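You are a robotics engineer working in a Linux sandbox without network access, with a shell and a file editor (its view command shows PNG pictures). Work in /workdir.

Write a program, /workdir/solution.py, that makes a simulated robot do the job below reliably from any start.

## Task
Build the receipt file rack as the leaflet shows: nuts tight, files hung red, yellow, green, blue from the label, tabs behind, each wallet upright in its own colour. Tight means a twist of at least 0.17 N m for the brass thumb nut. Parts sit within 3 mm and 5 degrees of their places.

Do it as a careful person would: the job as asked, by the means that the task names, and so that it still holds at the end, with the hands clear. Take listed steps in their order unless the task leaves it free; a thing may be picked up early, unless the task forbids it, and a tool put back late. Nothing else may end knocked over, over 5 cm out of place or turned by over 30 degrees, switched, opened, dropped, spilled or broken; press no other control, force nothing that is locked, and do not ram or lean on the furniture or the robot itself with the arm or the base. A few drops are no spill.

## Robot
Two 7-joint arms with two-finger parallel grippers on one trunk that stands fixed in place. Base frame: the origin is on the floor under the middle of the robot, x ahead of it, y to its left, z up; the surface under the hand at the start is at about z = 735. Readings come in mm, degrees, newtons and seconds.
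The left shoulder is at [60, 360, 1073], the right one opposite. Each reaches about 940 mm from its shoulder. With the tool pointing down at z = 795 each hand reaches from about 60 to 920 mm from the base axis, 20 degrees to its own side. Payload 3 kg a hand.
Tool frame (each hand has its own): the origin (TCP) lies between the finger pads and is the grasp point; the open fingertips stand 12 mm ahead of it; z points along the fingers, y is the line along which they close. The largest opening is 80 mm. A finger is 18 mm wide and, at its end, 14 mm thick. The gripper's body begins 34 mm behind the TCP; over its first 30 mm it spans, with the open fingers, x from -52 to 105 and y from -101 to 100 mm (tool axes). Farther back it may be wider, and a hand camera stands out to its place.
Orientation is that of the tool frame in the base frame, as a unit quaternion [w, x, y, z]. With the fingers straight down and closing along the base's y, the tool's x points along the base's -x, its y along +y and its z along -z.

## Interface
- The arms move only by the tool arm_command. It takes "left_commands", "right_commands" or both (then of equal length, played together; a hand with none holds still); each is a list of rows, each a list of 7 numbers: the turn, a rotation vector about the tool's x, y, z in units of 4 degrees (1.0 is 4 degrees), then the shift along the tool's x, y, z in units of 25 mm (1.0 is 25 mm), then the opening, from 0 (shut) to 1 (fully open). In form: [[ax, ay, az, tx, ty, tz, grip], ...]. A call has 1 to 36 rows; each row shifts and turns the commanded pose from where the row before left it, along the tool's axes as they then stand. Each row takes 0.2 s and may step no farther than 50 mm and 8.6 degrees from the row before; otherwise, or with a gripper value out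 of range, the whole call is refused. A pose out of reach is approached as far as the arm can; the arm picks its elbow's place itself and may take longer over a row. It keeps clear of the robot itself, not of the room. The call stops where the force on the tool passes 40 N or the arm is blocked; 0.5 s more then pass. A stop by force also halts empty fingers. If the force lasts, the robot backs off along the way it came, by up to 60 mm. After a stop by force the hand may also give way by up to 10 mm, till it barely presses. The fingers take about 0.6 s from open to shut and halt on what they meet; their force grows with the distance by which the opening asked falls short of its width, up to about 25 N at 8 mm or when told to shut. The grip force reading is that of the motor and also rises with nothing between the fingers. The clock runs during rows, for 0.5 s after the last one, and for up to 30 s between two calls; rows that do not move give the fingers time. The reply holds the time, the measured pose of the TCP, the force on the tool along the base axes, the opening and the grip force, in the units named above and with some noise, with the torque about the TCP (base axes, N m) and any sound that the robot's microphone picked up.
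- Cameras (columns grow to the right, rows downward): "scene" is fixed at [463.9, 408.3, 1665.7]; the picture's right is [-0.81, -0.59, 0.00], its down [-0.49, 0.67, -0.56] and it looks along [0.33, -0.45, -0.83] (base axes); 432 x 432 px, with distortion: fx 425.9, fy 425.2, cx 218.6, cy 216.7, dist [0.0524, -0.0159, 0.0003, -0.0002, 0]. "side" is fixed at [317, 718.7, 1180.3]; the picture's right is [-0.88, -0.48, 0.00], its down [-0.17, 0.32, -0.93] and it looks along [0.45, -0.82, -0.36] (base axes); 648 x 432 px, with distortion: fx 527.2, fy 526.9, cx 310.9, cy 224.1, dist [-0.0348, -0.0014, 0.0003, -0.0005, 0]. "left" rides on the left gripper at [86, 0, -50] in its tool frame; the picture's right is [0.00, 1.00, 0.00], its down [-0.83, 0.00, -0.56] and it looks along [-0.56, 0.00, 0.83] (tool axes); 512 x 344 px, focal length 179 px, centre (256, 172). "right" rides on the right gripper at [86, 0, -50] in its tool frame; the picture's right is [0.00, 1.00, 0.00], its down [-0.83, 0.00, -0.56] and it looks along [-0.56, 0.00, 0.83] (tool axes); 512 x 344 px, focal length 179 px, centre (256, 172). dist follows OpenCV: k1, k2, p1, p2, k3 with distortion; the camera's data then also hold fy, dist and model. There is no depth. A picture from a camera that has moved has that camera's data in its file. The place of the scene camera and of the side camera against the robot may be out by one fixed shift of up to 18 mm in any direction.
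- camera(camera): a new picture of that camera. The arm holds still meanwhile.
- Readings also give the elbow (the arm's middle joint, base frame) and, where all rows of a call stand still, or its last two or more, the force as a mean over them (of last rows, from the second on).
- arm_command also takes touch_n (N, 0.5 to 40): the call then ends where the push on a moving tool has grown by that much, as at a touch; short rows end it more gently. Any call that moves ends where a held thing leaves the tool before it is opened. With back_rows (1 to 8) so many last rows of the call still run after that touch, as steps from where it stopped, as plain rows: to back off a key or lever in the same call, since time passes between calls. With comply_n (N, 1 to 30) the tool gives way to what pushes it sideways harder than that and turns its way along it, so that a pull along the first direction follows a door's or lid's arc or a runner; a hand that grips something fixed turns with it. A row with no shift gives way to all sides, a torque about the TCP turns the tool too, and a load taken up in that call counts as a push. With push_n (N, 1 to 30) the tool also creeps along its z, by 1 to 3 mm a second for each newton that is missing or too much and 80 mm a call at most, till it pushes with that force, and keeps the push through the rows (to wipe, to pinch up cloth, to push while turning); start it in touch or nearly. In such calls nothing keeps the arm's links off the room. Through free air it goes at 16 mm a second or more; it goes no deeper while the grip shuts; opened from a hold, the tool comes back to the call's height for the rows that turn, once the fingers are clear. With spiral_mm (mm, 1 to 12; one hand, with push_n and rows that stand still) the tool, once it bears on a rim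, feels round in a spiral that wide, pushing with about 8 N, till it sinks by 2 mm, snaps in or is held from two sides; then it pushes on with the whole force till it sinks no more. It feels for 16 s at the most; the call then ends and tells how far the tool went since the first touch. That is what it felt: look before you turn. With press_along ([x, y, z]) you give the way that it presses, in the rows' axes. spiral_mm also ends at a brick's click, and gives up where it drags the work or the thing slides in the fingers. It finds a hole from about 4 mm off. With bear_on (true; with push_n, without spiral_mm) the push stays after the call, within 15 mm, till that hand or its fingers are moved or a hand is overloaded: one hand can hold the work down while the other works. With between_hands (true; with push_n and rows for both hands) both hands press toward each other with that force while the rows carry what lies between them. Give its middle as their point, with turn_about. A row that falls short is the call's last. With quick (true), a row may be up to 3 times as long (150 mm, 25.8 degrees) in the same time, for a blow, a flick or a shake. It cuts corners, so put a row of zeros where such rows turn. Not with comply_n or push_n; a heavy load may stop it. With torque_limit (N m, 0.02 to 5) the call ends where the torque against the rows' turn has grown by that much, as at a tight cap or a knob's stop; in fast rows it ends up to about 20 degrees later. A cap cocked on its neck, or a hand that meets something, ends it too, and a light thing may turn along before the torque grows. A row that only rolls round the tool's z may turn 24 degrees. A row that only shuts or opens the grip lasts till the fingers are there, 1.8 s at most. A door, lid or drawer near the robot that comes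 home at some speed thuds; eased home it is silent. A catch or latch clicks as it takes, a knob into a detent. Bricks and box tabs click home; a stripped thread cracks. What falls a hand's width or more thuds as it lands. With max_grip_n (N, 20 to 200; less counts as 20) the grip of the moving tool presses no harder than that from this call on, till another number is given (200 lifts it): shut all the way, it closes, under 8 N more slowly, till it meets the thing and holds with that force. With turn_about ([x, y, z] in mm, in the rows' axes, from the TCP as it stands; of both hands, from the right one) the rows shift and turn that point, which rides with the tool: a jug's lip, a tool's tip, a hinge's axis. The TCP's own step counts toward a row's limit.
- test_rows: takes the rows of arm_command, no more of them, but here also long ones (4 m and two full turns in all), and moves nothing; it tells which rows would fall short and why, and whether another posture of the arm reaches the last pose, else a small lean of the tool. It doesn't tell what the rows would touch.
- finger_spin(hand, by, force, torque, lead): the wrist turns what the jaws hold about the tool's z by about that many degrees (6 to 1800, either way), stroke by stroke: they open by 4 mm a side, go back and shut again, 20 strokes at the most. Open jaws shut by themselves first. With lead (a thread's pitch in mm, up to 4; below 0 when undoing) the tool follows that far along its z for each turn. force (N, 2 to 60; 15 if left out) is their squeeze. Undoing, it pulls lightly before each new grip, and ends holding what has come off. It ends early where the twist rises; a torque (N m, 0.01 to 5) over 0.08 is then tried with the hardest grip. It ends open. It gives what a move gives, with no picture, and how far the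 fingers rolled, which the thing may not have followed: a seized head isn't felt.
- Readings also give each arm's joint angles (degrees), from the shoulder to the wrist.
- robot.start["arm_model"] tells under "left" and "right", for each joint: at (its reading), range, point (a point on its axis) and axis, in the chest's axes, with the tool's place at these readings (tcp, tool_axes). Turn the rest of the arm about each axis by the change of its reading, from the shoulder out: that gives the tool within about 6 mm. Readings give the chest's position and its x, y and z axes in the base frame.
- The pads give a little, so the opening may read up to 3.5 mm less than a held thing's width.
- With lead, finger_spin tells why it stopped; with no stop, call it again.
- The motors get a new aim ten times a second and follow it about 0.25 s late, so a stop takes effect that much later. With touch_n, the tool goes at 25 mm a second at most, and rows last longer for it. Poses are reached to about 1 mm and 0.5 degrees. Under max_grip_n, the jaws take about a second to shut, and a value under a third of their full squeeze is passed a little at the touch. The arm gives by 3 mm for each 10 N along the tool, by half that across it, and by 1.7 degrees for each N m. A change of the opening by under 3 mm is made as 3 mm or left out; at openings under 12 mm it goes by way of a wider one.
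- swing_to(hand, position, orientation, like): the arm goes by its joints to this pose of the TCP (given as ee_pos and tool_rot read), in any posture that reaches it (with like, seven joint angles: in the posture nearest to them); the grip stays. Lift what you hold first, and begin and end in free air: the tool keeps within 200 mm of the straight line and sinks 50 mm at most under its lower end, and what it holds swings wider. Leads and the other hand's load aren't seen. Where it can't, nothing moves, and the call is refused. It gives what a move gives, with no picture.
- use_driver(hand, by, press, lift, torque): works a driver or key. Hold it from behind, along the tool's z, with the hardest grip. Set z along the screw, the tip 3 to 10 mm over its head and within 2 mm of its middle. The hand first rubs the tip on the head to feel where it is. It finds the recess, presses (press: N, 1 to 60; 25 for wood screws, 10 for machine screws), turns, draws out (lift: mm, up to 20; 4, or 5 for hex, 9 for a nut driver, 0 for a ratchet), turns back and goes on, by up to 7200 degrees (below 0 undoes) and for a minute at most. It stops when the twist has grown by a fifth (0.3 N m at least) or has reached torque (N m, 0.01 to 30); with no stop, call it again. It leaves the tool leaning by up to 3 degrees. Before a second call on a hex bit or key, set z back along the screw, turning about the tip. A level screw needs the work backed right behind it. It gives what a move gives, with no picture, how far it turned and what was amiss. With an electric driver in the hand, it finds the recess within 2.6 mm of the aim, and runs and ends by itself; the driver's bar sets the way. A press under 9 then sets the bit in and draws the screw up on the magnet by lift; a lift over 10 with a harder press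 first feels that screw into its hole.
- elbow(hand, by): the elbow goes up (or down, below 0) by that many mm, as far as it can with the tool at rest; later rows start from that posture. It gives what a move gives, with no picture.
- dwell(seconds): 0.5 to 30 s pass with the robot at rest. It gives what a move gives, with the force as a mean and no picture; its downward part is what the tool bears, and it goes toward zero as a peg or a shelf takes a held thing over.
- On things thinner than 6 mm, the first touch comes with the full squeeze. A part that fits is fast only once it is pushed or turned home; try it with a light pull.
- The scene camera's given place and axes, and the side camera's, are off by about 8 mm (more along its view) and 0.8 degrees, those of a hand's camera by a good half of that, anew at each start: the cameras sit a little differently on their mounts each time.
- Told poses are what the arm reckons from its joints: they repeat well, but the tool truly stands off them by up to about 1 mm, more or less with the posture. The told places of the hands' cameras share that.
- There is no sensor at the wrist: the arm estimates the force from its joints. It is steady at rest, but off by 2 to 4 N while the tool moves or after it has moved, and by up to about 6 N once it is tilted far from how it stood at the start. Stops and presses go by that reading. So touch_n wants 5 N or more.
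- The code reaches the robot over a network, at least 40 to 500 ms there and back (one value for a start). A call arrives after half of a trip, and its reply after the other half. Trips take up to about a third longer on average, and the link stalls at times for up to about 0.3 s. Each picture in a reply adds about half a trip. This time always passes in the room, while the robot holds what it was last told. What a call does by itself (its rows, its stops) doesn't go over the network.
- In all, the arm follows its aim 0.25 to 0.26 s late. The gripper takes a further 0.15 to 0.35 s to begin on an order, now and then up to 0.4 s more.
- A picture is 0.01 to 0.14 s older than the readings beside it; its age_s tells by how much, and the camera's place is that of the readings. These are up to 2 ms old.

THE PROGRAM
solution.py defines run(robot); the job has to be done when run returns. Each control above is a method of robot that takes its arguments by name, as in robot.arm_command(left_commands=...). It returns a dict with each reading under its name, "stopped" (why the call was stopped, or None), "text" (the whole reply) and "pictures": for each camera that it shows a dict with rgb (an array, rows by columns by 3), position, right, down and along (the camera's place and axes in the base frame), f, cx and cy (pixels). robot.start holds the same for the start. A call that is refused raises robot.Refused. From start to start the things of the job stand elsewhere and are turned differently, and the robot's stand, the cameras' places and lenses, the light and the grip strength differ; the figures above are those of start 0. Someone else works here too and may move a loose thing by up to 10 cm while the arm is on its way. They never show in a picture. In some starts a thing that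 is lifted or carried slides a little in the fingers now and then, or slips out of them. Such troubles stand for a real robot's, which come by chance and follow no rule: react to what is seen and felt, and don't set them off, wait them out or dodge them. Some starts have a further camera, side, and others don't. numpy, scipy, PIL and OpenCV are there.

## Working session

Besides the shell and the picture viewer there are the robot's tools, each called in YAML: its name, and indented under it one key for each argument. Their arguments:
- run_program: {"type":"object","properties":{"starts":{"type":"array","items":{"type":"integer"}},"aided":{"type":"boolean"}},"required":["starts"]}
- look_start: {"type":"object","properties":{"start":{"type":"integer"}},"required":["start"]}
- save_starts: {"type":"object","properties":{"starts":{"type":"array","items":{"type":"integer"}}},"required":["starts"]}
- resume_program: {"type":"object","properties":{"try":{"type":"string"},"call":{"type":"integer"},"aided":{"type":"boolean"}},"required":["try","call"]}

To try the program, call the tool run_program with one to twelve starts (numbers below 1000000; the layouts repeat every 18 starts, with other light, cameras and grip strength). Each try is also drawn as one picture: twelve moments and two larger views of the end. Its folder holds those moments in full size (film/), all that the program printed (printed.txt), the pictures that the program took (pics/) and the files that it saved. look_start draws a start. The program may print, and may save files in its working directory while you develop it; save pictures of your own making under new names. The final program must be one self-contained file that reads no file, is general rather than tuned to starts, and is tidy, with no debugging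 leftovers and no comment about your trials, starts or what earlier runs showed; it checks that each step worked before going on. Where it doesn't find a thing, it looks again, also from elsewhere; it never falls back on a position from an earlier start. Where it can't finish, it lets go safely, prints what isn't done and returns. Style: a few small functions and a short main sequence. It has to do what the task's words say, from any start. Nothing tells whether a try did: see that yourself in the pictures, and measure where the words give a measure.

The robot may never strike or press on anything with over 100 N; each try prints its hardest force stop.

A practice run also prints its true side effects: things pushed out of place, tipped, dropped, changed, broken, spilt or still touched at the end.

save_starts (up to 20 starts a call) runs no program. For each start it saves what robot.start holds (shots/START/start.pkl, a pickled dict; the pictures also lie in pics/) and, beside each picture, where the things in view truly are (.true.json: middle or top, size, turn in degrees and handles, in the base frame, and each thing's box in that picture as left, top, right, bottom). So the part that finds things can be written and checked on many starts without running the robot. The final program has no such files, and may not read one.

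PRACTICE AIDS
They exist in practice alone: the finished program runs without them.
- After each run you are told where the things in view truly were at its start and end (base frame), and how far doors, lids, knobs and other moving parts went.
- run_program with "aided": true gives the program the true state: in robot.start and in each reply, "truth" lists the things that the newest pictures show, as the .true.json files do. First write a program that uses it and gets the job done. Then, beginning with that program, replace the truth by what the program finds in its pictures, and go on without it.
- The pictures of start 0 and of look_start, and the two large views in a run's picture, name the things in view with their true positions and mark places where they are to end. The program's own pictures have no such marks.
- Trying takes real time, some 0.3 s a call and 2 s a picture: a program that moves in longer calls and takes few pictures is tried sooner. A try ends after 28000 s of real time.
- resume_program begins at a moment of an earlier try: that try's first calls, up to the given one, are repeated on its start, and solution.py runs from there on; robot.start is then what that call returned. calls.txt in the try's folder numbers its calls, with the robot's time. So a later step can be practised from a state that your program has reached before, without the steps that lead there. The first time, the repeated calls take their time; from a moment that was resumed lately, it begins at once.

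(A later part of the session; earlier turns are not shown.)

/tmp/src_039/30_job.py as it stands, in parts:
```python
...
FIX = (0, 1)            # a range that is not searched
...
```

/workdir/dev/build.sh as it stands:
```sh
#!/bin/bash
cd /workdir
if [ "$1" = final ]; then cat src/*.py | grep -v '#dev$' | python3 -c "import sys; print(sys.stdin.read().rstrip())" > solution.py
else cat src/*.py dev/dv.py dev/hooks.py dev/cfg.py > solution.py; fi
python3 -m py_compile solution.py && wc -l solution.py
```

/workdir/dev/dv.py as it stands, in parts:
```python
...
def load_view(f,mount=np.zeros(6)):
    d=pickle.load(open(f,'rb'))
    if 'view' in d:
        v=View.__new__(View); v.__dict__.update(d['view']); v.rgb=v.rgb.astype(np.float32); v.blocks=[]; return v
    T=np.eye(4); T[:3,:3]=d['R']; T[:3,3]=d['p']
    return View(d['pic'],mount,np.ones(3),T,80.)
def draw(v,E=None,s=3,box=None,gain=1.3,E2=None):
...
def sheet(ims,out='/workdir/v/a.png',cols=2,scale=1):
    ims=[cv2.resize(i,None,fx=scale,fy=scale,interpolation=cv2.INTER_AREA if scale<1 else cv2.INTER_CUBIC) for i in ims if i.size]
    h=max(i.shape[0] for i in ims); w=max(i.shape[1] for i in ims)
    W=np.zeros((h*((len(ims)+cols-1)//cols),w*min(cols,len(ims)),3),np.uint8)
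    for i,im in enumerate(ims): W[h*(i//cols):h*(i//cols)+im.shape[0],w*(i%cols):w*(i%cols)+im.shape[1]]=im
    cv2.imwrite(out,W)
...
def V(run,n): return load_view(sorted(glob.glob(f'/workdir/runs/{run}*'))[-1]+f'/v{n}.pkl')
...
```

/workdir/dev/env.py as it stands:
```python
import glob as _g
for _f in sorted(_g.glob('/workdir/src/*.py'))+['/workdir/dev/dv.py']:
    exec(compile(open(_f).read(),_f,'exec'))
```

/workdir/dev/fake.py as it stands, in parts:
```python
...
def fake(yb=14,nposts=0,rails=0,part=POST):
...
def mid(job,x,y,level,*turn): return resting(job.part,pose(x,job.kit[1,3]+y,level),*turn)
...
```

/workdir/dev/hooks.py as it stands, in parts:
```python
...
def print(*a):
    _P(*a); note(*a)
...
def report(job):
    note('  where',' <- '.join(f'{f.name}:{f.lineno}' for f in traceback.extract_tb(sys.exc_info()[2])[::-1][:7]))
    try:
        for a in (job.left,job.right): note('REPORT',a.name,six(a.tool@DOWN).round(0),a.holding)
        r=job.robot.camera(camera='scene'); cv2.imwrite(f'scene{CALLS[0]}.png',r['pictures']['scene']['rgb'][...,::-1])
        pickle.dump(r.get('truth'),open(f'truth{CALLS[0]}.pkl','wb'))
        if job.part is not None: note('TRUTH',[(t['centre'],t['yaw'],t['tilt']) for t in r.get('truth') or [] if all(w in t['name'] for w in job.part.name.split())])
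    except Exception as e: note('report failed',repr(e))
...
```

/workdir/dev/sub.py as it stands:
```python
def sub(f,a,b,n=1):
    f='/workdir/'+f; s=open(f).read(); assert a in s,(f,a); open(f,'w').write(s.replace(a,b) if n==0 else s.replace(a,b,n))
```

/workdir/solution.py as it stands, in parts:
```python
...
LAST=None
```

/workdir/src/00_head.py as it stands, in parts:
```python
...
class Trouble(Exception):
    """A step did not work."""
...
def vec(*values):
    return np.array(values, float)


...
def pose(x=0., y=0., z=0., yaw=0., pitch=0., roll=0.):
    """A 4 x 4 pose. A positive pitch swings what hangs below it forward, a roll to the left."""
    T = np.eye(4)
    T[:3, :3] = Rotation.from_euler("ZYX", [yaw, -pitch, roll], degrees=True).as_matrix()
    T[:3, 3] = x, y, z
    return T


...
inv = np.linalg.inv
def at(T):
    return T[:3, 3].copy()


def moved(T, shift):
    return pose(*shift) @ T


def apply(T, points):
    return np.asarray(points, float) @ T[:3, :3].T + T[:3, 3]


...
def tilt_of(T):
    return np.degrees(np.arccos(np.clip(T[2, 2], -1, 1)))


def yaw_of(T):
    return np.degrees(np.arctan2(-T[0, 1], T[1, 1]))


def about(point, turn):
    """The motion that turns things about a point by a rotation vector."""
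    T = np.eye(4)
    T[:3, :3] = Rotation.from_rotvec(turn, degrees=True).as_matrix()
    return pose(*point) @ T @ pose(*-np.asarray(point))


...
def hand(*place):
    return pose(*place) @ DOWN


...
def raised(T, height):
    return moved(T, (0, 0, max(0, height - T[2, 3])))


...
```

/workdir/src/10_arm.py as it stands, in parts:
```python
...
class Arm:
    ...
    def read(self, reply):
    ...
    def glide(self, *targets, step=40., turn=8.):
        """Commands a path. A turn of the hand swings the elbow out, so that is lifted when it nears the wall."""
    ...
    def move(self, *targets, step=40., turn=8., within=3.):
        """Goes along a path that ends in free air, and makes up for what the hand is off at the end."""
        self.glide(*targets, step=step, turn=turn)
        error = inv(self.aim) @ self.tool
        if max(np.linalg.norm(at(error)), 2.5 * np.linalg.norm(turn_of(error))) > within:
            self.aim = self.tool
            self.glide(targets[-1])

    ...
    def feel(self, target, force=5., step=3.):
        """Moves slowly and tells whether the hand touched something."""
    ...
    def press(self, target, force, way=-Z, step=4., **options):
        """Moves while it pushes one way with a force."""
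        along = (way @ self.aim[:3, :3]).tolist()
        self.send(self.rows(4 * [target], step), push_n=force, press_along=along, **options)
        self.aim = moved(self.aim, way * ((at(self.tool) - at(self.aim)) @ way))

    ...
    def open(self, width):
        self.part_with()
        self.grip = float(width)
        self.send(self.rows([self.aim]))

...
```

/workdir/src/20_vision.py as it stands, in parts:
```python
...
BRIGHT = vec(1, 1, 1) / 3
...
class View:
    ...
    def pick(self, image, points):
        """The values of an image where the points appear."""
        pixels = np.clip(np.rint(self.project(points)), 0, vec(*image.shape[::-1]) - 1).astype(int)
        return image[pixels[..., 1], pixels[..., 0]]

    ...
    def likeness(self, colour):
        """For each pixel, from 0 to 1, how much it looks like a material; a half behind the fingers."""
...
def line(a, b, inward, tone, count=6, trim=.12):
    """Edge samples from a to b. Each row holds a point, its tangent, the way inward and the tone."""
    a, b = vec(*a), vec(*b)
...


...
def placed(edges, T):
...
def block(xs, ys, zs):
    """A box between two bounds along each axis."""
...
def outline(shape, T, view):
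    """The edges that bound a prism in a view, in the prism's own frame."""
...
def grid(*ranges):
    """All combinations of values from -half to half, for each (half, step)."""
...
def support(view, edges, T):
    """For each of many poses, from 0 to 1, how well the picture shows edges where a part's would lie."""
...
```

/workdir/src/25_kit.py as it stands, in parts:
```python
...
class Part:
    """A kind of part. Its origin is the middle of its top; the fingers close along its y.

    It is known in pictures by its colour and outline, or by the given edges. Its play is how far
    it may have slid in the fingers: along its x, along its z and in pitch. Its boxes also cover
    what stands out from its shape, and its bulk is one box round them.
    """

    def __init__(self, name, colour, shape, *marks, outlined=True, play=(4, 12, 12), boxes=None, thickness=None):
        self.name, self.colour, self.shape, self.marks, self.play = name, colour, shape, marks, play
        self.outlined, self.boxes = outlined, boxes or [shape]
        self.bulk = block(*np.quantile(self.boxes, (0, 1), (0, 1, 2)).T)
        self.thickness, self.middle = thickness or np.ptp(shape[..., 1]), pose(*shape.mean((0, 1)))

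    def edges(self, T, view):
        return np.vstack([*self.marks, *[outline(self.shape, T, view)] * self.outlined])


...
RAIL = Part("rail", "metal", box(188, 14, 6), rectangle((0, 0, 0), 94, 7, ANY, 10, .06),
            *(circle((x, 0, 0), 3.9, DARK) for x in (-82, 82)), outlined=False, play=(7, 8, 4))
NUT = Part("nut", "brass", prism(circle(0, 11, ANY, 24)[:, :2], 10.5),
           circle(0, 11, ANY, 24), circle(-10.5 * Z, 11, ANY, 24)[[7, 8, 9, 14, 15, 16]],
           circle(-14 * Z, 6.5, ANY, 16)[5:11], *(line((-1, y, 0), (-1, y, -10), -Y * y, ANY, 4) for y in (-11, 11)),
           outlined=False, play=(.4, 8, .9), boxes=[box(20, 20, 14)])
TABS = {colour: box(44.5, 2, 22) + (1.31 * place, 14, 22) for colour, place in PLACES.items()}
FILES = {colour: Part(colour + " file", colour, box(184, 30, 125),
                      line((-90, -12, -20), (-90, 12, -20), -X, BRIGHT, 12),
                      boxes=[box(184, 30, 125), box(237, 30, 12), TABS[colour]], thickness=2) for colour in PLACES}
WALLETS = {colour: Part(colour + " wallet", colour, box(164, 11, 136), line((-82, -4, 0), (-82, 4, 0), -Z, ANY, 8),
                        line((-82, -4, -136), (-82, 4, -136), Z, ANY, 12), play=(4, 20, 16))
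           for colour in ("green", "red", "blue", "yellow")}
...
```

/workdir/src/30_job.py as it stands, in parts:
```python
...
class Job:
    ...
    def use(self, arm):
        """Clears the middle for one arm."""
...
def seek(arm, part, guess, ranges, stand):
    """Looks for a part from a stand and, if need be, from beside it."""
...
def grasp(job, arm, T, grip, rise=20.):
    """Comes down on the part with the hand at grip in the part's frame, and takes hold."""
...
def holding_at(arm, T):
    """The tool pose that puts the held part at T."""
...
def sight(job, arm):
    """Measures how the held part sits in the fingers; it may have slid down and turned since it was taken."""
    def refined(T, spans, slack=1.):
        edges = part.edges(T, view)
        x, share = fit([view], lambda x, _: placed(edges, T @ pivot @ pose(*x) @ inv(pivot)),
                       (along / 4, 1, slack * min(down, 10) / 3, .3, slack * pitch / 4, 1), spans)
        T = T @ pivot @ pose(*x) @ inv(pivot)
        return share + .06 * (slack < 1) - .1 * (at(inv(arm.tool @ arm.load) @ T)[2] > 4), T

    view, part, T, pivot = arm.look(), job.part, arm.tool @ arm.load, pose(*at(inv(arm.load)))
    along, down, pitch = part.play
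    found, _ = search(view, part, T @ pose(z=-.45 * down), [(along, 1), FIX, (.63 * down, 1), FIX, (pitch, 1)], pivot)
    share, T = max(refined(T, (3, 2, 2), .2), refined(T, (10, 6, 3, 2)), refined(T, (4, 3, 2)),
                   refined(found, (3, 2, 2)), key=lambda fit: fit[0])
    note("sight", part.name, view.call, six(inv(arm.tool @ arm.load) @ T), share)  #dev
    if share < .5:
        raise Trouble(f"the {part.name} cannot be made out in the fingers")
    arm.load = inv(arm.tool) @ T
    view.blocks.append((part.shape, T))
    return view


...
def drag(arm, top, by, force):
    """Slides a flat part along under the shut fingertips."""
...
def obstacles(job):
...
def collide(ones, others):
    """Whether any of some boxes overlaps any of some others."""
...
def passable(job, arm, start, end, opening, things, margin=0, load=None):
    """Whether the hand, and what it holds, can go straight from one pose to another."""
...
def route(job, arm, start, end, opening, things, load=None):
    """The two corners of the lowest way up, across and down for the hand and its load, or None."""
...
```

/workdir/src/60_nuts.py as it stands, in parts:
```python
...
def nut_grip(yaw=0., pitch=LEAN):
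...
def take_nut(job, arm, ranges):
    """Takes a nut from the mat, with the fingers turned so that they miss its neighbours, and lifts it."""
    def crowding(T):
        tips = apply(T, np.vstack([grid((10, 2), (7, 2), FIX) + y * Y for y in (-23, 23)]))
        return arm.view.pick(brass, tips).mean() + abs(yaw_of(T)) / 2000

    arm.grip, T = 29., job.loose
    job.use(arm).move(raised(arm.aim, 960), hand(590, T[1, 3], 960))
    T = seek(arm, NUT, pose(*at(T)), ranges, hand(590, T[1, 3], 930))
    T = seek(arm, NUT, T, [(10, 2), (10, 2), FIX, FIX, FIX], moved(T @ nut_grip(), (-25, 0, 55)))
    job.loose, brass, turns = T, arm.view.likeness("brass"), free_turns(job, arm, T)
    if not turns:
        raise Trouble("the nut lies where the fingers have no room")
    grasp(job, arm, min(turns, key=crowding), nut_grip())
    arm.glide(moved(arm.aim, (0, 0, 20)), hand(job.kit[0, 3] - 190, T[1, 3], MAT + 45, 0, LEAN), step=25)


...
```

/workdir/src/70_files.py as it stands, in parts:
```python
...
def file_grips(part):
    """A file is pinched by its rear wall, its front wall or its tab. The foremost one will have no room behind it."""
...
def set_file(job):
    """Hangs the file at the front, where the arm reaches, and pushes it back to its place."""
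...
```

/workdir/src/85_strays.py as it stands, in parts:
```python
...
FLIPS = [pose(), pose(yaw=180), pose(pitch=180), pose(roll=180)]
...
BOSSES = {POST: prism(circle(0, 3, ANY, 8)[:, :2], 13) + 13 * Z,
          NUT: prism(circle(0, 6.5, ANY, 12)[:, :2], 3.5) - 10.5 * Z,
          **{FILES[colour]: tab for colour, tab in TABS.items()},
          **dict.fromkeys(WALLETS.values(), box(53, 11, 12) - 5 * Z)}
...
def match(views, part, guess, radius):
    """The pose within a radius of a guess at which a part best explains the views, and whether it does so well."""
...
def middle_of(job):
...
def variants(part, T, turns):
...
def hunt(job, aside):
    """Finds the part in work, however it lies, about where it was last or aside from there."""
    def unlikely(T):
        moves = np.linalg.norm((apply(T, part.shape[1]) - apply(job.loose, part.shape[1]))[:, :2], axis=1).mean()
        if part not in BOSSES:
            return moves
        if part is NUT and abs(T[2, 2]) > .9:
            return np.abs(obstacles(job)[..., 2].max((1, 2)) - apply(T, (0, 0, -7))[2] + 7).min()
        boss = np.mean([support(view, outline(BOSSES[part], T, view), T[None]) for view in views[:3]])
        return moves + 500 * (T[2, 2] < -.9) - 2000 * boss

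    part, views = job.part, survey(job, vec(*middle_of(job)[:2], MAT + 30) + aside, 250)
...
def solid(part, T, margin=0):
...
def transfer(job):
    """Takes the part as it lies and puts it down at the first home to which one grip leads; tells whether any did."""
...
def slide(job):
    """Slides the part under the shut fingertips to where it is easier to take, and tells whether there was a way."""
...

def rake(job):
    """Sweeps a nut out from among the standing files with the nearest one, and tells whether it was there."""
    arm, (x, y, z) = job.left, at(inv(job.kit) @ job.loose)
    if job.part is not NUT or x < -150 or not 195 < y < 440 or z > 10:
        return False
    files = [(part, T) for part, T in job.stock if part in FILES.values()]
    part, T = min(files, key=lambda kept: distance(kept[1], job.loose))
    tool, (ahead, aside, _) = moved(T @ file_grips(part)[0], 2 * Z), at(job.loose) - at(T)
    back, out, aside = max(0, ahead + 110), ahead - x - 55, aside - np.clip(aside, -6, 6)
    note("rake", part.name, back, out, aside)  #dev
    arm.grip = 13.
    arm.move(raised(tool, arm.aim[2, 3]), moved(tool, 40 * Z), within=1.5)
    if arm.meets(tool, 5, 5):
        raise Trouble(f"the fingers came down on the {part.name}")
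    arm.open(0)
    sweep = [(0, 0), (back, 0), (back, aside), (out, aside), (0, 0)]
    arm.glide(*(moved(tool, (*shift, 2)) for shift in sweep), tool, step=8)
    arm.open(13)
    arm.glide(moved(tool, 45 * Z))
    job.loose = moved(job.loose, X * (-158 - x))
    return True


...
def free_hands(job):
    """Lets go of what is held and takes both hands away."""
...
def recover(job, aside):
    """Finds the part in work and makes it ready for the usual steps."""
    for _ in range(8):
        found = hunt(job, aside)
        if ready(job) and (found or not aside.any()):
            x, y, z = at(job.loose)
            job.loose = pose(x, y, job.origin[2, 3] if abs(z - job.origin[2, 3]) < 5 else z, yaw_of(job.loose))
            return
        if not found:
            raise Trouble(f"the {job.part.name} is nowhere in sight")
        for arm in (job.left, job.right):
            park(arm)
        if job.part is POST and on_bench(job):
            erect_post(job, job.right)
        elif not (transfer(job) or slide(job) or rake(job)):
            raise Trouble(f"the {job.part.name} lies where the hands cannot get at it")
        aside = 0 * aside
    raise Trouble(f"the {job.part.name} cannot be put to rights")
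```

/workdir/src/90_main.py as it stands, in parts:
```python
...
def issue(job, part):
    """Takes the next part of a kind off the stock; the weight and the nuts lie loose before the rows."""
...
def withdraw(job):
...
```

```bash
cd /workdir; python3 - <<'E'
exec(open('/workdir/dev/sub.py').read())
sub('src/25_kit.py','''    it may have slid in the fingers: along its x, along its z and in pitch. Its boxes also cover
    what stands out from its shape, and its bulk is one box round them.
''','''    it may be off in the fingers: along its x, y and z and in pitch. Its boxes also cover what
    stands out from its shape, and its bulk is one box round them.
''')
sub('src/25_kit.py','outlined=True, play=(4, 12, 12), boxes=None, thickness=None):','outlined=True, play=(4, 1, 12, 12), boxes=None, thickness=None):')
sub('src/25_kit.py','play=(7, 8, 4)','play=(7, 1, 8, 4)')
sub('src/25_kit.py','play=(.4, 8, .9)','play=(.4, 1, 8, .9)')
sub('src/25_kit.py','play=(4, 20, 16)','play=(4, 1, 20, 16)')
sub('src/25_kit.py','''                      line((-90, -12, -20), (-90, 12, -20), -X, BRIGHT, 12),
''','''                      line((-90, -12, -20), (-90, 12, -20), -X, BRIGHT, 12), play=(4, .3, 16, 12),
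''')
sub('src/25_kit.py','''TABS = {''','''HOOKS = [block((x - 13, x + 13), (y - 1, y + 1), (-12, 0)) for x in (-106, 106) for y in (-14, 14)]
TABS = {''')
sub('src/30_job.py','''(along / 4, 1, slack * min(down, 10) / 3, .3, slack * pitch / 4, 1), spans)''','''(along / 4, across, slack * min(down, 10) / 3, .3, slack * pitch / 4, across), spans)''')
sub('src/30_job.py','''    along, down, pitch = part.play
''','''    along, across, down, pitch = part.play
    view.blocks += [(hook, T) for hook in HOOKS if part in FILES.values()]
''')
sub('src/60_nuts.py','''        return arm.view.pick(brass, tips).mean() + abs(yaw_of(T)) / 2000
''','''        return np.mean(arm.view.pick(brass, tips) * arm.view.pick(brass, tips - 10 * Z)) + abs(yaw_of(T)) / 2000
''')
E
cat > /tmp/t4.py <<'E'
import re
exec(open('/workdir/dev/env.py').read())
vals=[]
for d in sorted(glob.glob('/workdir/runs/069*')+glob.glob('/workdir/runs/072*')+glob.glob('/workdir/runs/068*')):
    L=open(d+'/log.txt').read().split('\n')
    for i,l in enumerate(L):
        m=re.match(r'\[\d+\] locate nut (\d+) \[(.*)\]',l)
        if not m or 'locate nut' not in L[i-1]: continue
        v=load_view(f'{d}/v{m[1]}.pkl'); p=vec(*m[2].split())[:3]; brass=v.likeness('brass'); out=[]
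        for yaw in range(-20,21,10):
            tips=apply(pose(*p,yaw),np.vstack([grid((10,2),(7,2),FIX)+y*Y for y in (-23,23)]))
            out.append((v.pick(brass,tips)*v.pick(brass,tips-10*Z)).mean())
        vals.append(min(out))
        if max(out)>.012: print(d[-12:],m[1],p,np.array(out).round(3))
print(len(vals),np.quantile(vals,[.5,.9,.99]))
E
python3 /tmp/t4.py
```

```text
069_start125 298 [620.26 253.24 758.  ] [0.   0.01 0.02 0.01 0.01]
069_start128 508 [622.46 204.12 758.  ] [0.01 0.01 0.   0.   0.  ]
072_start134 475 [630.98 255.49 758.  ] [0.15 0.11 0.08 0.04 0.  ]
072_start134 511 [630.39 255.8  758.  ] [0.12 0.09 0.05 0.02 0.  ]
072_start134 547 [647.24 290.32 758.  ] [0.04 0.05 0.02 0.   0.  ]
072_start137 426 [643.09 201.88 758.  ] [0.03 0.03 0.02 0.   0.  ]
072_start143 296 [620.46 253.17 758.  ] [0.   0.01 0.01 0.01 0.02]
235 [0. 0. 0.]
```

```bash
cd /workdir; cat > dev/cfg.py <<'E'
RESUME='072_start142/ck_17'; AT=831; FIRST='-'; VERBOSE=True
def experiment(job):
    a=job.left; job.part=FILES['red']; job.origin=issue(job,job.part); job.loose=pose(686,364,759,-68.6,0,-90)
    c=vec(627.8,341.3,786.5); a.grip=80.
    for k in range(2):
        a.move(hand(*c+(0,0,100),40),hand(*c+(0,0,15),40))
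        a.feel(hand(*c-(0,0,10),40),5,2)
        a.press(a.aim,7)
        a.press(about(at(a.aim),-40*Z)@a.aim,7)
        a.press(about(at(a.aim),-40*Z)@a.aim,7)
        a.glide(moved(a.aim,(0,0,100)))
        hunt(job,0*Y); c[:2]=middle_of(job)[:2]
E
dev/build.sh dev
```

```text
2003 solution.py
```

resume_program:
  try: "072_start142"
  call: 831

```text
start 142: the program ran to its end; ended at 1500 s after 32 calls; force stops 0; side effects: none; picture: runs/073_start142/film.png
truly, at the start (base frame, mm): granite weight middle [613.0, -387.0, 759.0], turned -24.0 degrees; square post middle [720.0, -218.0, 826.0], turned -90.0 degrees; square post middle [775.0, -218.0, 826.0], turned -90.0 degrees; square post middle [830.0, -218.0, 826.0], turned -90.0 degrees; square post middle [885.0, -218.0, 826.0], turned -90.0 degrees; file rail middle [610.0, -36.0, 755.0], turned -90.0 degrees; file rail middle [657.0, -36.0, 755.0], turned -90.0 degrees; red receipt file middle [795.0, 237.0, 817.0], turned 0.0 degrees; red paper wallet middle [810.0, -333.0, 812.0], turned 0.0 degrees; yellow receipt file middle [795.0, 369.0, 817.0], turned 0.0 degrees; yellow paper wallet middle [810.0, -437.0, 812.0], turned 0.0 degrees; green receipt file middle [795.0, 171.0, 817.0], turned 0.0 degrees; green paper wallet middle [810.0, -281.0, 812.0], turned 0.0 degrees; blue receipt file middle [795.0, 303.0, 817.0], turned 0.0 degrees; blue paper wallet middle [810.0, -385.0, 812.0], turned 0.0 degrees; brass thumb nut middle [630.0, 329.0, 751.0], turned -90.0 degrees
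truly, at the end (base frame, mm): granite weight middle [803.0, -38.0, 765.0], turned 90.0 degrees; square post middle [855.0, 68.0, 832.0], turned -91.0 degrees; square post middle [690.0, 68.0, 832.0], turned -93.0 degrees; square post middle [690.0, -144.0, 832.0], turned -93.0 degrees; square post middle [854.0, -144.0, 832.0], turned -91.0 degrees; file rail middle [771.0, -144.0, 905.0], turned -179.0 degrees; file rail middle [772.0, 67.0, 905.0], turned 0.0 degrees; red receipt file middle [634.0, 339.0, 759.0], turned -128.0 degrees; red paper wallet middle [810.0, -333.0, 812.0], turned 0.0 degrees; yellow receipt file middle [755.0, -41.0, 863.0], turned -90.0 degrees; yellow paper wallet middle [810.0, -437.0, 812.0], turned 0.0 degrees; green receipt file middle [789.0, -39.0, 863.0], turned -90.0 degrees; green paper wallet middle [810.0, -281.0, 812.0], turned 0.0 degrees; blue receipt file middle [823.0, -39.0, 863.0], turned -90.0 degrees; blue paper wallet middle [810.0, -385.0, 812.0], turned 0.0 degrees; brass thumb nut middle [690.0, 68.0, 915.0], turned -94.0 degrees
```

```bash
cd /workdir; grep "push_n\|hunted\|match\|flips" runs/073_start142/log.txt | sed 's/  */ /g' | cut -c1-170
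```

```text
[834] l 4 push_n=7 at [628.6 341. 785.87] err [ 0.79 -0.31 -0.5 ] [ 0. 0. -0.2] f [-1.1 0.4 6.3] t [-0.06 0.15 0.09] w 80.0 
[835] l 8 push_n=7 at [628.8 340.9 785.97] err [ 0.99 -0.41 0.1 ] [ 0. -0.2 0.1] f [ 1.9 -2.2 6.2] t [0.05 0.43 0.14] w 80.0 
[836] l 8 push_n=7 at [628.7 341.3 785.87] err [ 0.89 -0.01 -0.1 ] [-0. -0.1 -0.2] f [-0.5 -1.2 6.5] t [0.08 0.09 0.07] w 79.8 
[846] match red file [840, 843, 846] [627.22 343.89 758.57 70.29 -0.05 -90.05] 1.0 1.0 0.97
[846] flips [-523.5 -584.6 -733.67 -498.61]
[846] hunted red file [ 686.06 322.82 758.62 -109.71 0.05 -89.95] 89.95
[849] l 4 push_n=7 at [627.6 343.6 785.87] err [ 0.39 -0.29 -0.2 ] [-0. 0.1 -0.1] f [-0.5 0.4 6.4] t [0.02 0.23 0.05] w 80.0 
[850] l 8 push_n=7 at [628.1 343.3 785.67] err [ 0.89 -0.59 -0.2 ] [ 0. -0.2 -0.2] f [ 1. -2.1 7.4] t [0.18 0.16 0.09] w 80.0 
[851] l 9 push_n=7 at [628.1 343.4 785.87] err [ 0.89 -0.49 0.2 ] [-0.2 -0.2 -0.4] f [ 2.7 -0.2 8.1] t [-0.11 0.34 0.08] w 79.8 
[862] match red file [856, 859, 862] [626.28 345.15 758.52 51.77 0.04 -90.02] 1.0 1.0 0.98
[862] flips [-440.71 -565.86 -872.8 -494.51]
[862] hunted red file [ 675.37 306.47 758.54 -128.23 -0.04 -89.98] 89.98
```

```bash
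cd /workdir; cat dev/fake.py | head -60
```

```text
exec(open('/workdir/dev/env.py').read())
import time,warnings; warnings.simplefilter('ignore')
class FR:
    Refused=RuntimeError; last={'time_s':0}
    start=pickle.load(open('/workdir/shots/0/start.pkl','rb'))
def _send(self,rows,**o):
    self.tool=self.aim; return False
Arm.send=_send; Arm.follows=lambda s,*t:True; Arm.swing=lambda s,T:setattr(s,"aim",T); Job.elbow_room=lambda j,a:999
def _shut(self,t,g): self.holding,self.load,self.width=t,inv(g),t
Arm.shut=_shut
ROW=('green','red','blue','yellow')
def fake(yb=14,nposts=0,rails=0,part=POST):
    job=Job(FR()); job.kit=pose(800,yb,766); job.base=pose(772,yb,766)
    if part in FLATS or part is NUT: nposts,rails=4,2
    if part is RAIL: nposts=4
    job.stock=[*((POST, job.kit @ pose(x, -182, 130)) for x in (-80, -25, 30, 85)[nposts+(part is POST):]),*((RAIL, job.kit @ pose(x, 0, -8, 90)) for x in (-190, -143)[rails+(part is RAIL):])]
    job.stock+=[(FILES[c],job.kit@pose(-5,207+66*i,103)) for i,c in enumerate(ROW)]
    job.stock+=[(WALLETS[c],job.kit@pose(10,-245-52*i,114)) for i,c in enumerate(ROW)]
    job.fitted=[(WEIGHT,pose(30,0,14,90))]*(part is not WEIGHT)+[(POST,pose(*s+(0,0,136))) for s in (FAR_LEFT,NEAR_LEFT,NEAR_RIGHT,FAR_RIGHT)[:nposts]]+[(RAIL,pose(0,y,142)) for y in (-106,106)[:rails]]
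    job.part=part; job.origin=job.kit
    if part in FLATS:
        for p in FLATS:
            job.origin=issue(job,p)
            if p is part: break
            job.fitted.append((p,hung(PLACES[p.colour]) if p in FILES.values() else pose(PLACES[p.colour],0,WALLET_TOP,90)))
    for a in (job.left,job.right): a.aim=a.tool=hand(480,a.side*350,1040)
    return job
def mid(job,x,y,level,*turn): return resting(job.part,pose(x,job.kit[1,3]+y,level),*turn)
def go(job,T,n=7):
    if not isinstance(T,np.ndarray): T=mid(job,*T)
    job.loose=T; t0=time.time(); print('--',job.part.name,(six(T@job.part.middle)-np.r_[0,job.kit[1,3],0,0,0,0]).round(),len(job.fitted),'yb',job.kit[1,3])
    for _ in range(n):
        for a in (job.left,job.right): a.aim=a.tool=hand(480,a.side*350,1040)
        job.loose=min(variants(job.part,job.loose,TURNS[job.part]),key=lambda T:angle(T,job.origin))
        if ready(job): print('   ready',round(time.time()-t0,1)); return
        try:
            if job.part is POST and on_bench(job): erect_post(job,job.right); print('   erect'); job.loose=moved(job.loose,(0,0,8))
            elif transfer(job):
                job.loose=moved(job.loose,(0,0,8))
                if job.part is NUT:
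                    t=tilt_of(job.loose); job.loose=resting(NUT,job.kit@HANDOVER@pose(z=-14),0,0 if t<60 else 90 if t<150 else 180)
            else:
                slide(job); m=middle_of(job)
                if m[0]<660 and tilt_of(job.loose)>60 and job.part is not NUT: job.loose=moved(job.loose,(0,0,744-apply(job.loose,job.part.bulk)[...,2].min()))
        except Trouble as e: print('   X',e,round(time.time()-t0,1)); return
    print('   X loops')
def note(*a):
    if a[0]=='transfer': print('   T',a[1],a[2].round(),a[3].round(),a[4].round(),round(a[5]))
    if a[0]=='slide': print('   S',a[1],a[2].round(),a[3].round())
```

```bash
cd /workdir; cat > /tmp/t5.py <<'E'
exec(open('/workdir/dev/fake.py').read())
def note(*a): pass
for colour in ('red','blue'):
  for yb in (-36,14):
    for roll in (90,-90):
        out=''
        for heading in range(0,360,30):   # direction of the opening; 180 = toward the robot
            job=fake(yb,part=FILES[colour])
            yaw=heading+(90 if roll==90 else -90)
            job.loose=T=mid(job,600,270,744,yaw,0,roll); assert abs(np.degrees(np.arctan2(T[1,2],T[0,2]))%360-heading)<1 or heading==0,(heading,T[:3,2])
            res=[]
            for x in (578,610):
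                job.loose=mid(job,x,250,744,yaw,0,roll)
                for a in (job.left,job.right): a.aim=a.tool=hand(480,a.side*350,1040); a.holding=False
                res.append('T' if transfer(job) else '.')
            out+=f' {heading}:'+''.join(res)
        print(colour,yb,roll,out,flush=True)
E
time timeout 500 python3 /tmp/t5.py
```

```text
red -36 90  0:.. 30:.. 60:.. 90:T. 120:TT 150:T. 180:TT 210:TT 240:TT 270:T. 300:.. 330:..
red -36 -90  0:.. 30:.. 60:.. 90:T. 120:TT 150:T. 180:T. 210:T. 240:T. 270:.. 300:.. 330:..
red 14 90  0:.. 30:.. 60:.. 90:T. 120:TT 150:TT 180:TT 210:TT 240:TT 270:T. 300:.. 330:..
red 14 -90  0:.. 30:.. 60:.. 90:T. 120:TT 150:TT 180:T. 210:T. 240:T. 270:.. 300:.. 330:..
blue -36 90  0:.. 30:.. 60:.. 90:T. 120:TT 150:TT 180:TT 210:TT 240:TT 270:T. 300:.. 330:..
blue -36 -90  0:.. 30:.. 60:.. 90:T. 120:TT 150:T. 180:TT 210:TT 240:T. 270:.. 300:.. 330:..
blue 14 90  0:.. 30:.. 60:.. 90:T. 120:TT 150:TT 180:TT 210:TT 240:TT 270:T. 300:.. 330:..
blue 14 -90  0:.. 30:.. 60:.. 90:T. 120:TT 150:TT 180:T. 210:TT 240:T. 270:.. 300:.. 330:..
real	1m52.049s
user	1m49.289s
sys	0m0.140s
```

```bash
cd /workdir; cat > /tmp/t6.py <<'E'
import re
exec(open('/workdir/dev/env.py').read())
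for run in ('072_start142','073_start142','068_start114','072_start134','069_start115'):
    d=glob.glob(f'/workdir/runs/{run}')[0]; k=0
    for l in open(d+'/log.txt'):
        m=re.match(r'\[\d+\] match (\w+) file \[(.*?)\] \[(.*?)\] (\S+) (\S+) (\S+)',l)
        if not m or float(m[5])<.5: continue
        k+=1
        if k>(6 if '142' in run else 1): break
        part=FILES[m[1]]; views=[load_view(f'{d}/v{n}.pkl') for n in eval(m[2])]; T=pose(*vec(*m[3].split()))@inv(part.middle)
        print(run,m[2],m[1],round(tilt_of(T)))
        for V_ in variants(part,T,FLIPS):
            tab=np.mean([support(v,outline(TABS[m[1]],V_,v),V_[None]) for v in views])
            hooks=np.mean([support(v,outline(h,V_,v),V_[None]) for v in views for h in HOOKS])
            print(f'    mouth {V_[:3,2].round(1)} tab {"up" if V_[2,1]>0 else "down"}  tab {tab:.2f} hooks {hooks:.2f}')
E
python3 /tmp/t6.py
```

```text
072_start142 781, 784, 787 red 1
    mouth [-0. -0.  1.] tab up  tab 0.72 hooks 0.48
    mouth [-0. -0.  1.] tab down  tab 0.36 hooks 0.48
    mouth [ 0.  0. -1.] tab up  tab 0.12 hooks 0.25
    mouth [ 0.  0. -1.] tab down  tab 0.57 hooks 0.25
072_start142 825, 828, 831 red 90
    mouth [-0.9 -0.4  0. ] tab down  tab 0.42 hooks 0.34
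    mouth [-0.9 -0.4  0. ] tab up  tab 0.40 hooks 0.34
    mouth [ 0.9  0.4 -0. ] tab down  tab 0.35 hooks 0.55
    mouth [ 0.9  0.4 -0. ] tab up  tab 0.35 hooks 0.55
072_start142 846, 849, 852 red 90
    mouth [-0.9 -0.4  0. ] tab up  tab 0.38 hooks 0.34
    mouth [-0.9 -0.4  0. ] tab down  tab 0.39 hooks 0.34
    mouth [ 0.9  0.4 -0. ] tab up  tab 0.36 hooks 0.55
    mouth [ 0.9  0.4 -0. ] tab down  tab 0.34 hooks 0.55
072_start142 866, 869, 872 red 90
    mouth [-0.9 -0.3 -0. ] tab up  tab 0.41 hooks 0.34
    mouth [-0.9 -0.3 -0. ] tab down  tab 0.38 hooks 0.34
    mouth [0.9 0.3 0. ] tab up  tab 0.37 hooks 0.55
    mouth [0.9 0.3 0. ] tab down  tab 0.36 hooks 0.55
072_start142 885, 888, 891 red 90
    mouth [-0.9 -0.3  0. ] tab up  tab 0.29 hooks 0.31
    mouth [-0.9 -0.3  0. ] tab down  tab 0.43 hooks 0.31
    mouth [ 0.9  0.3 -0. ] tab up  tab 0.33 hooks 0.49
    mouth [ 0.9  0.3 -0. ] tab down  tab 0.42 hooks 0.49
072_start142 903, 906, 909 red 79
    mouth [0.9 0.4 0.2] tab down  tab 0.56 hooks 0.50
    mouth [0.9 0.4 0.2] tab up  tab 0.34 hooks 0.50
    mouth [-0.9 -0.4 -0.2] tab down  tab 0.36 hooks 0.30
    mouth [-0.9 -0.4 -0.2] tab up  tab 0.34 hooks 0.30
073_start142 840, 843, 846 red 90
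    mouth [-0.9  0.3 -0. ] tab down  tab 0.37 hooks 0.34
    mouth [-0.9  0.3 -0. ] tab up  tab 0.35 hooks 0.34
    mouth [ 0.9 -0.3  0. ] tab down  tab 0.41 hooks 0.55
    mouth [ 0.9 -0.3  0. ] tab up  tab 0.34 hooks 0.55
073_start142 856, 859, 862 red 90
    mouth [-0.8  0.6 -0. ] tab down  tab 0.33 hooks 0.26
    mouth [-0.8  0.6 -0. ] tab up  tab 0.34 hooks 0.26
    mouth [ 0.8 -0.6  0. ] tab down  tab 0.45 hooks 0.48
    mouth [ 0.8 -0.6  0. ] tab up  tab 0.34 hooks 0.48
068_start114 907, 910, 913 red 89
    mouth [0. 1. 0.] tab up  tab 0.31 hooks 0.18
    mouth [0. 1. 0.] tab down  tab 0.23 hooks 0.18
    mouth [-0. -1. -0.] tab up  tab 0.65 hooks 0.29
    mouth [-0. -1. -0.] tab down  tab 0.17 hooks 0.29
072_start134 799, 802, 805 green 1
    mouth [0. 0. 1.] tab down  tab 0.79 hooks 0.56
    mouth [0. 0. 1.] tab up  tab 0.46 hooks 0.56
    mouth [-0. -0. -1.] tab down  tab 0.21 hooks 0.20
    mouth [-0. -0. -1.] tab up  tab 0.22 hooks 0.20
069_start115 939, 942, 945 green 1
    mouth [-0.  0.  1.] tab down  tab 0.62 hooks 0.41
    mouth [-0.  0.  1.] tab up  tab 0.31 hooks 0.41
    mouth [ 0. -0. -1.] tab down  tab 0.12 hooks 0.17
    mouth [ 0. -0. -1.] tab up  tab 0.23 hooks 0.17
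```

```bash
cd /workdir; python3 - <<'E'
exec(open('/workdir/dev/sub.py').read())
sub('src/85_strays.py','''    def unlikely(T):
        moves =''','''    def shown(T, *shapes):
        return np.mean([support(view, outline(shape, T, view), T[None]) for view in views[:3] for shape in shapes])

    def unlikely(T):
        moves =''')
sub('src/85_strays.py','''        boss = np.mean([support(view, outline(BOSSES[part], T, view), T[None]) for view in views[:3]])
        return moves + 500 * (T[2, 2] < -.9) - 2000 * boss
''','''        if part in FILES.values():
            moves += 80 * T[2, 1] - 2000 * shown(T, *HOOKS)     # a tab that does not show lies underneath
        return moves + 500 * (T[2, 2] < -.9) - 2000 * shown(T, BOSSES[part])
''')
sub('src/85_strays.py','''def rake(job):
''','''def swivel(job):
    """Turns a lying file's mouth toward the robot under the open fingertips, and tells whether there was a way."""
    arm, things, top = job.left, obstacles(job), middle_of(job) + 27 * Z
    turn = np.degrees(np.arctan2(job.loose[1, 2], -job.loose[0, 2]))
    if job.part not in FILES.values() or tilt_of(job.loose) < 60 or abs(turn) < 65:
        return False
    swept = np.array([solid(job.part, about(top, share * turn * Z) @ job.loose) for share in np.linspace(0, 1, 12)])
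    start, end = (hand(*top, side * np.copysign(45, turn)) for side in (-1, 1))
    way = (not collide(swept + 20 * Z, things) and passable(job, arm, start, end, 80, things)
           and route(job, arm, arm.aim, moved(start, 15 * Z), 80, things))
    if not way:
        return False
    note("swivel", top, turn)  #dev
    arm.grip = 80.
    arm.move(*way)
    for _ in range(int(abs(turn) / 40)):
        arm.move(moved(start, 15 * Z))
        arm.feel(moved(start, -12 * Z), 5, 2)
        arm.press(arm.aim, 7)
        arm.press(moved(end, at(arm.aim) - top), 7)
        arm.glide(moved(end, 15 * Z))
    return True


def rake(job):
''')
sub('src/85_strays.py','transfer(job) or slide(job) or rake(job)','transfer(job) or swivel(job) or slide(job) or rake(job)')
sub('src/60_nuts.py','''    grasp(job, arm, min(turns, key=crowding), nut_grip())
''','''    if min(map(crowding, turns)) > .04:
        drag(arm, at(T), X * np.copysign(25, job.kit[0, 3] - 172 - T[0, 3]), 6)
        raise Trouble("the nut had to be drawn away from its neighbour")
    grasp(job, arm, min(turns, key=crowding), nut_grip())
''')
E
cat > dev/cfg.py <<'E'
RESUME='072_start142/ck_17'; AT=831; FIRST='-'; VERBOSE=True
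def experiment(job):
    a=job.left; job.part=FILES['red']; job.origin=issue(job,job.part); job.loose=pose(616,232,1042,-70)
    for k in range(3):
        try:
            free_hands(job); recover(job,0*Y); job.fitted.append((job.part,set_file(job))); break
        except Trouble as e: print(e); report(job)
    withdraw(job)
E
dev/build.sh dev; cat > /tmp/t5.py <<'E'
exec(open('/workdir/dev/fake.py').read())
for colour,x,y,yaw in (('red',628,377,-69),('blue',578,250,-69),('blue',620,250,-100),('green',780,380,0),('red',760,300,0)):
    job=fake(-36,part=FILES[colour]); job.loose=mid(job,x,y,744,yaw,0,-90 if yaw else 90); print(colour,job.loose[:3,2],swivel(job))
E
python3 /tmp/t5.py
```

```text
2030 solution.py
red [0.93 0.36 0.  ] True
blue [0.93 0.36 0.  ] True
blue [ 0.98 -0.17  0.  ] False
green [ 0. -1.  0.] False
red [ 0. -1.  0.] True
```

resume_program:
  try: "072_start142"
  call: 831

```text
start 142: the program ran to its end; ended at 1686 s after 136 calls; force stops 0; side effects: none; picture: runs/074_start142/film.png
truly, at the start (base frame, mm): granite weight middle [613.0, -387.0, 759.0], turned -24.0 degrees; square post middle [720.0, -218.0, 826.0], turned -90.0 degrees; square post middle [775.0, -218.0, 826.0], turned -90.0 degrees; square post middle [830.0, -218.0, 826.0], turned -90.0 degrees; square post middle [885.0, -218.0, 826.0], turned -90.0 degrees; file rail middle [610.0, -36.0, 755.0], turned -90.0 degrees; file rail middle [657.0, -36.0, 755.0], turned -90.0 degrees; red receipt file middle [795.0, 237.0, 817.0], turned 0.0 degrees; red paper wallet middle [810.0, -333.0, 812.0], turned 0.0 degrees; yellow receipt file middle [795.0, 369.0, 817.0], turned 0.0 degrees; yellow paper wallet middle [810.0, -437.0,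 812.0], turned 0.0 degrees; green receipt file middle [795.0, 171.0, 817.0], turned 0.0 degrees; green paper wallet middle [810.0, -281.0, 812.0], turned 0.0 degrees; blue receipt file middle [795.0, 303.0, 817.0], turned 0.0 degrees; blue paper wallet middle [810.0, -385.0, 812.0], turned 0.0 degrees; brass thumb nut middle [630.0, 329.0, 751.0], turned -90.0 degrees
truly, at the end (base frame, mm): granite weight middle [803.0, -38.0, 765.0], turned 90.0 degrees; square post middle [855.0, 67.0, 832.0], turned -92.0 degrees; square post middle [690.0, 68.0, 832.0], turned -93.0 degrees; square post middle [690.0, -144.0, 832.0], turned -93.0 degrees; square post middle [854.0, -145.0, 832.0], turned -91.0 degrees; file rail middle [771.0, -145.0, 905.0], turned -179.0 degrees; file rail middle [772.0, 68.0, 905.0], turned 0.0 degrees; red receipt file middle [721.0, -39.0, 863.0], turned -90.0 degrees; red paper wallet middle [810.0, -333.0, 812.0], turned 0.0 degrees; yellow receipt file middle [755.0, -37.0, 863.0], turned -90.0 degrees; yellow paper wallet middle [810.0, -437.0, 812.0], turned 0.0 degrees; green receipt file middle [789.0, -37.0, 863.0], turned -90.0 degrees; green paper wallet middle [810.0, -281.0, 812.0], turned 0.0 degrees; blue receipt file middle [823.0, -37.0, 863.0], turned -90.0 degrees; blue paper wallet middle [810.0, -385.0, 812.0], turned 0.0 degrees; brass thumb nut middle [690.0, 68.0, 915.0], turned -94.0 degrees
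```

```bash
cd /workdir; grep "hunted\|flips\|swivel\|slide\|transfer\|sight\|file red\|: the\|FAILED" runs/074_start142/log.txt | sed 's/  */ /g' | cut -c1-170
```

```text
[844] flips [-1335.99 -1203.12 -1756.69 -1486.68]
[844] hunted red file [686.04 364.08 758.44 -68.57 0.12 -90.18] 90.18
[846] swivel [627.86 341.24 785.63] 158.57
[873] flips [ -928.78 -897.4 -2741.94 -1866.44]
[873] hunted red file [592.7 346.94 758.79 79.35 0.03 -89.67] 89.67
[876] slide left [677.06 331.06 785.79 0. -0. 0. ] [ -73.5 -127.31 0. ]
[891] flips [-2981.9 -1817.92 -749.4 -889.29]
[891] hunted red file [526.41 227.77 758.63 78.58 -0.09 -89.74] 89.74
[894] transfer left [499.27 173.67 744.79 -56.42 -0.12 89.76] [ 582.16 182.88 884.83 -109.96 -45. 0. ] [-58.39 14. 15.83] 919.79
[913] flips [-2576.83 -1668.45 -664.59 -232.59]
[913] hunted red file [615.35 233.47 867.12 70.04 0.01 -0.44] 0.44
[932] sight red file 932 [ 2.06 0.02 -23.01 -0.31 -11.28 0.37] 0.55
[939] sight red file 939 [ -4.25 0.01 -5.32 0.29 -13.64 0.12] 0.62
[950] file red file 950 [-51.02 -4.26 151.99 -89.38 -1.58 0.01] 0.96 0.66 3.87
[962] file red file 962 [-51.2 -0.16 149. -90.08 0. 0.06] 0.94 0.6 1.11
```

```bash
cd /workdir; sed -n '/^\[913\]/,/^\[962\]/p' runs/074_start142/log.txt | grep "touch_n\|locate\|sight\|hang\|file red" | sed 's/  */ /g' | cut -c1-130; cat > /tmp/t3.py <<'E'
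exec(open('/workdir/dev/env.py').read())
ims=[]
for run,n,c,ds in (('074_start142',932,'red',[(2.06,0.02,-23.01,-0.31,-11.28,0.37)]),('074_start142',939,'red',[(2.06,0.02,-23.01,-0.31,-11.28,0.37),(-4.25,0.01,-5.32,0.29,-13.64,0.12)])):
    v=V(run,n); part=FILES[c]; T=v.tool@inv(file_grips(part)[0])
    for d in ds: T=T@pose(*d)
    ims.append(draw(v,placed(part.edges(T,v),T),s=2)[:,200:824])
sheet(ims,cols=2)
E
python3 /tmp/t3.py
```

```text
[923] locate red file 923 [616. 233.36 869. 70.25] 0.9 0.69
[926] l 9 touch_n=5 at [624.5 215.4 860.87] err [ 0.4 0.95 -0.15] [ 0.1 0.1 -0. ] f [ 0.8 -0.6 1.9] t [ 0.11 0.15 -0.01] w 12.6 
[932] sight red file 932 [ 2.06 0.02 -23.01 -0.31 -11.28 0.37] 0.55
[935] l 15 touch_n=5 at [ 707.3 -20.3 1039.07] err [ 0.11 -0.74 32.64] [-0. -0. -0.2] f [ 1. -1. -0.3] t [0.12 0.17 0.11] w 1.0 ro
[936] l 7 touch_n=5 at [ 708.4 -20.4 1029.87] err [ 1.24 -0.8 23.41] [-0.3 0.1 -0.3] f [ 1.9 -0.8 -0.5] t [0.1 0.32 0.07] w 1.0 ro
[939] sight red file 939 [ -4.25 0.01 -5.32 0.29 -13.64 0.12] 0.62
[941] l 15 touch_n=5 at [ 708.1 -20.7 1007.97] err [ 0.82 -0.52 0.32] [-0.2 -0.2 -0.3] f [ 2.4 -1.4 0.2] t [0.13 0.3 0.13] w 1.0 
[942] l 14 touch_n=5 at [708.2 -20.8 937.77] err [ 0.88 -0.63 0.09] [-0.2 -0.2 -0.2] f [2.2 0.4 0.1] t [0.05 0.2 0.11] w 1.0 
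[945] l 8 touch_n=5 at [707.2 -20.3 930.17] err [-0.04 -0.06 8.49] [0.1 0.2 0.2] f [1.9 1.2 0. ] t [0. 0.29 0.14] w 1.0 row 7 (lef
[945] hang [-51.55 -0.01 151.39 -89.76 -0.09 -0.23]
[950] file red file 950 [-51.02 -4.26 151.99 -89.38 -1.58 0.01] 0.96 0.66 3.87
[953] l 10 touch_n=5 at [707.6 -28.4 910.07] err [ 0.09 -0.08 -0.24] [-0.1 0.3 0.2] f [ 0.5 -1.8 0.3] t [0.14 0.1 0.18] w 9.8 
[957] l 9 touch_n=5 at [706.8 -25.3 907.47] err [-0.37 -1.1 6.54] [ 0.2 0. -0.1] f [ 0.6 -1. 0.9] t [0.26 0.14 0.15] w 1.8 row 9 (
[957] hang [-51.93 -1.21 149.45 -90.11 -0.18 -0.06]
[962] file red file 962 [-51.2 -0.16 149. -90.08 0. 0.06] 0.94 0.6 1.11
```

View /workdir/v/a.png

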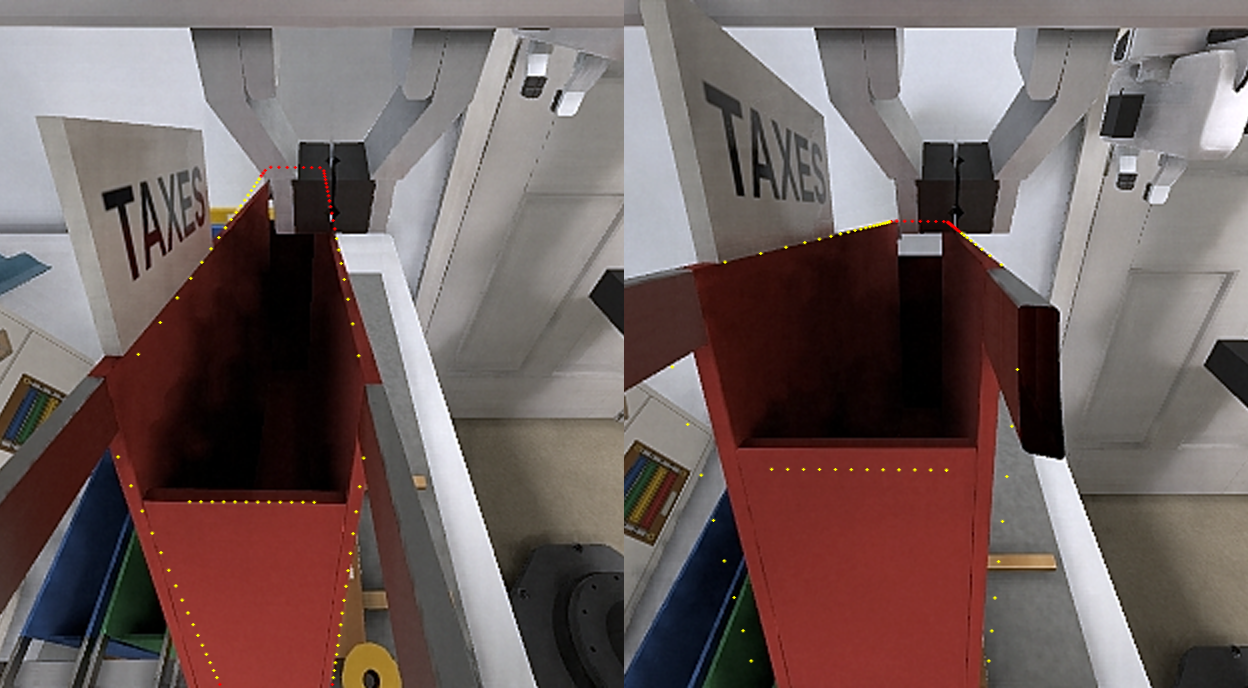

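```bash
cd /workdir; cat > dev/cfg.py <<'E'
FIRST=0; LAST=3; VERBOSE=True
def experiment(job):
    a=job.left; job.part=NUT; job.origin=job.loose=issue(job,NUT)
    job.loose=pose(630,job.kit[1,3]+230,758); a.grip=29.
    job.use(a).move(raised(a.aim,960),hand(590,job.loose[1,3],930))
    other=seek(a,NUT,job.loose,[(40,4),(60,4),FIX,FIX,FIX],a.aim)
    job.loose=pose(630,job.kit[1,3]+360,758)
    take_nut(job,a,[(40,4),(60,4),FIX,FIX,FIX])
    down=holding_at(a,pose(*at(other)+(0,25,0),60))
    down=pose(*at(other)+(28,22,0))@nut_grip()
    a.move(moved(down,30*Z),moved(down,(0,0,3)),within=1); a.move(moved(down,(0,22,3)),moved(down,(-28,22,3)),within=1); a.feel(moved(down,(-28,22,-3))); a.open(26); a.glide(moved(a.aim,30*Z))
    a.grip=0.; a.move(moved(down,(-28,60,30)),moved(down,(-28,60,0))); a.glide(moved(down,(-28,27,0)),step=4); a.glide(moved(down,(-28,40,40)))
    job.loose=other
    for k in range(3):
        try:
            if k: free_hands(job); recover(job,0*Y)
            take_nut(job,a,[(40,4),(130,4),FIX,FIX,FIX]); print('taken',a.width); break
        except Trouble as e: print(e)
    withdraw(job)
E
dev/build.sh dev
```

```text
2041 solution.py
```

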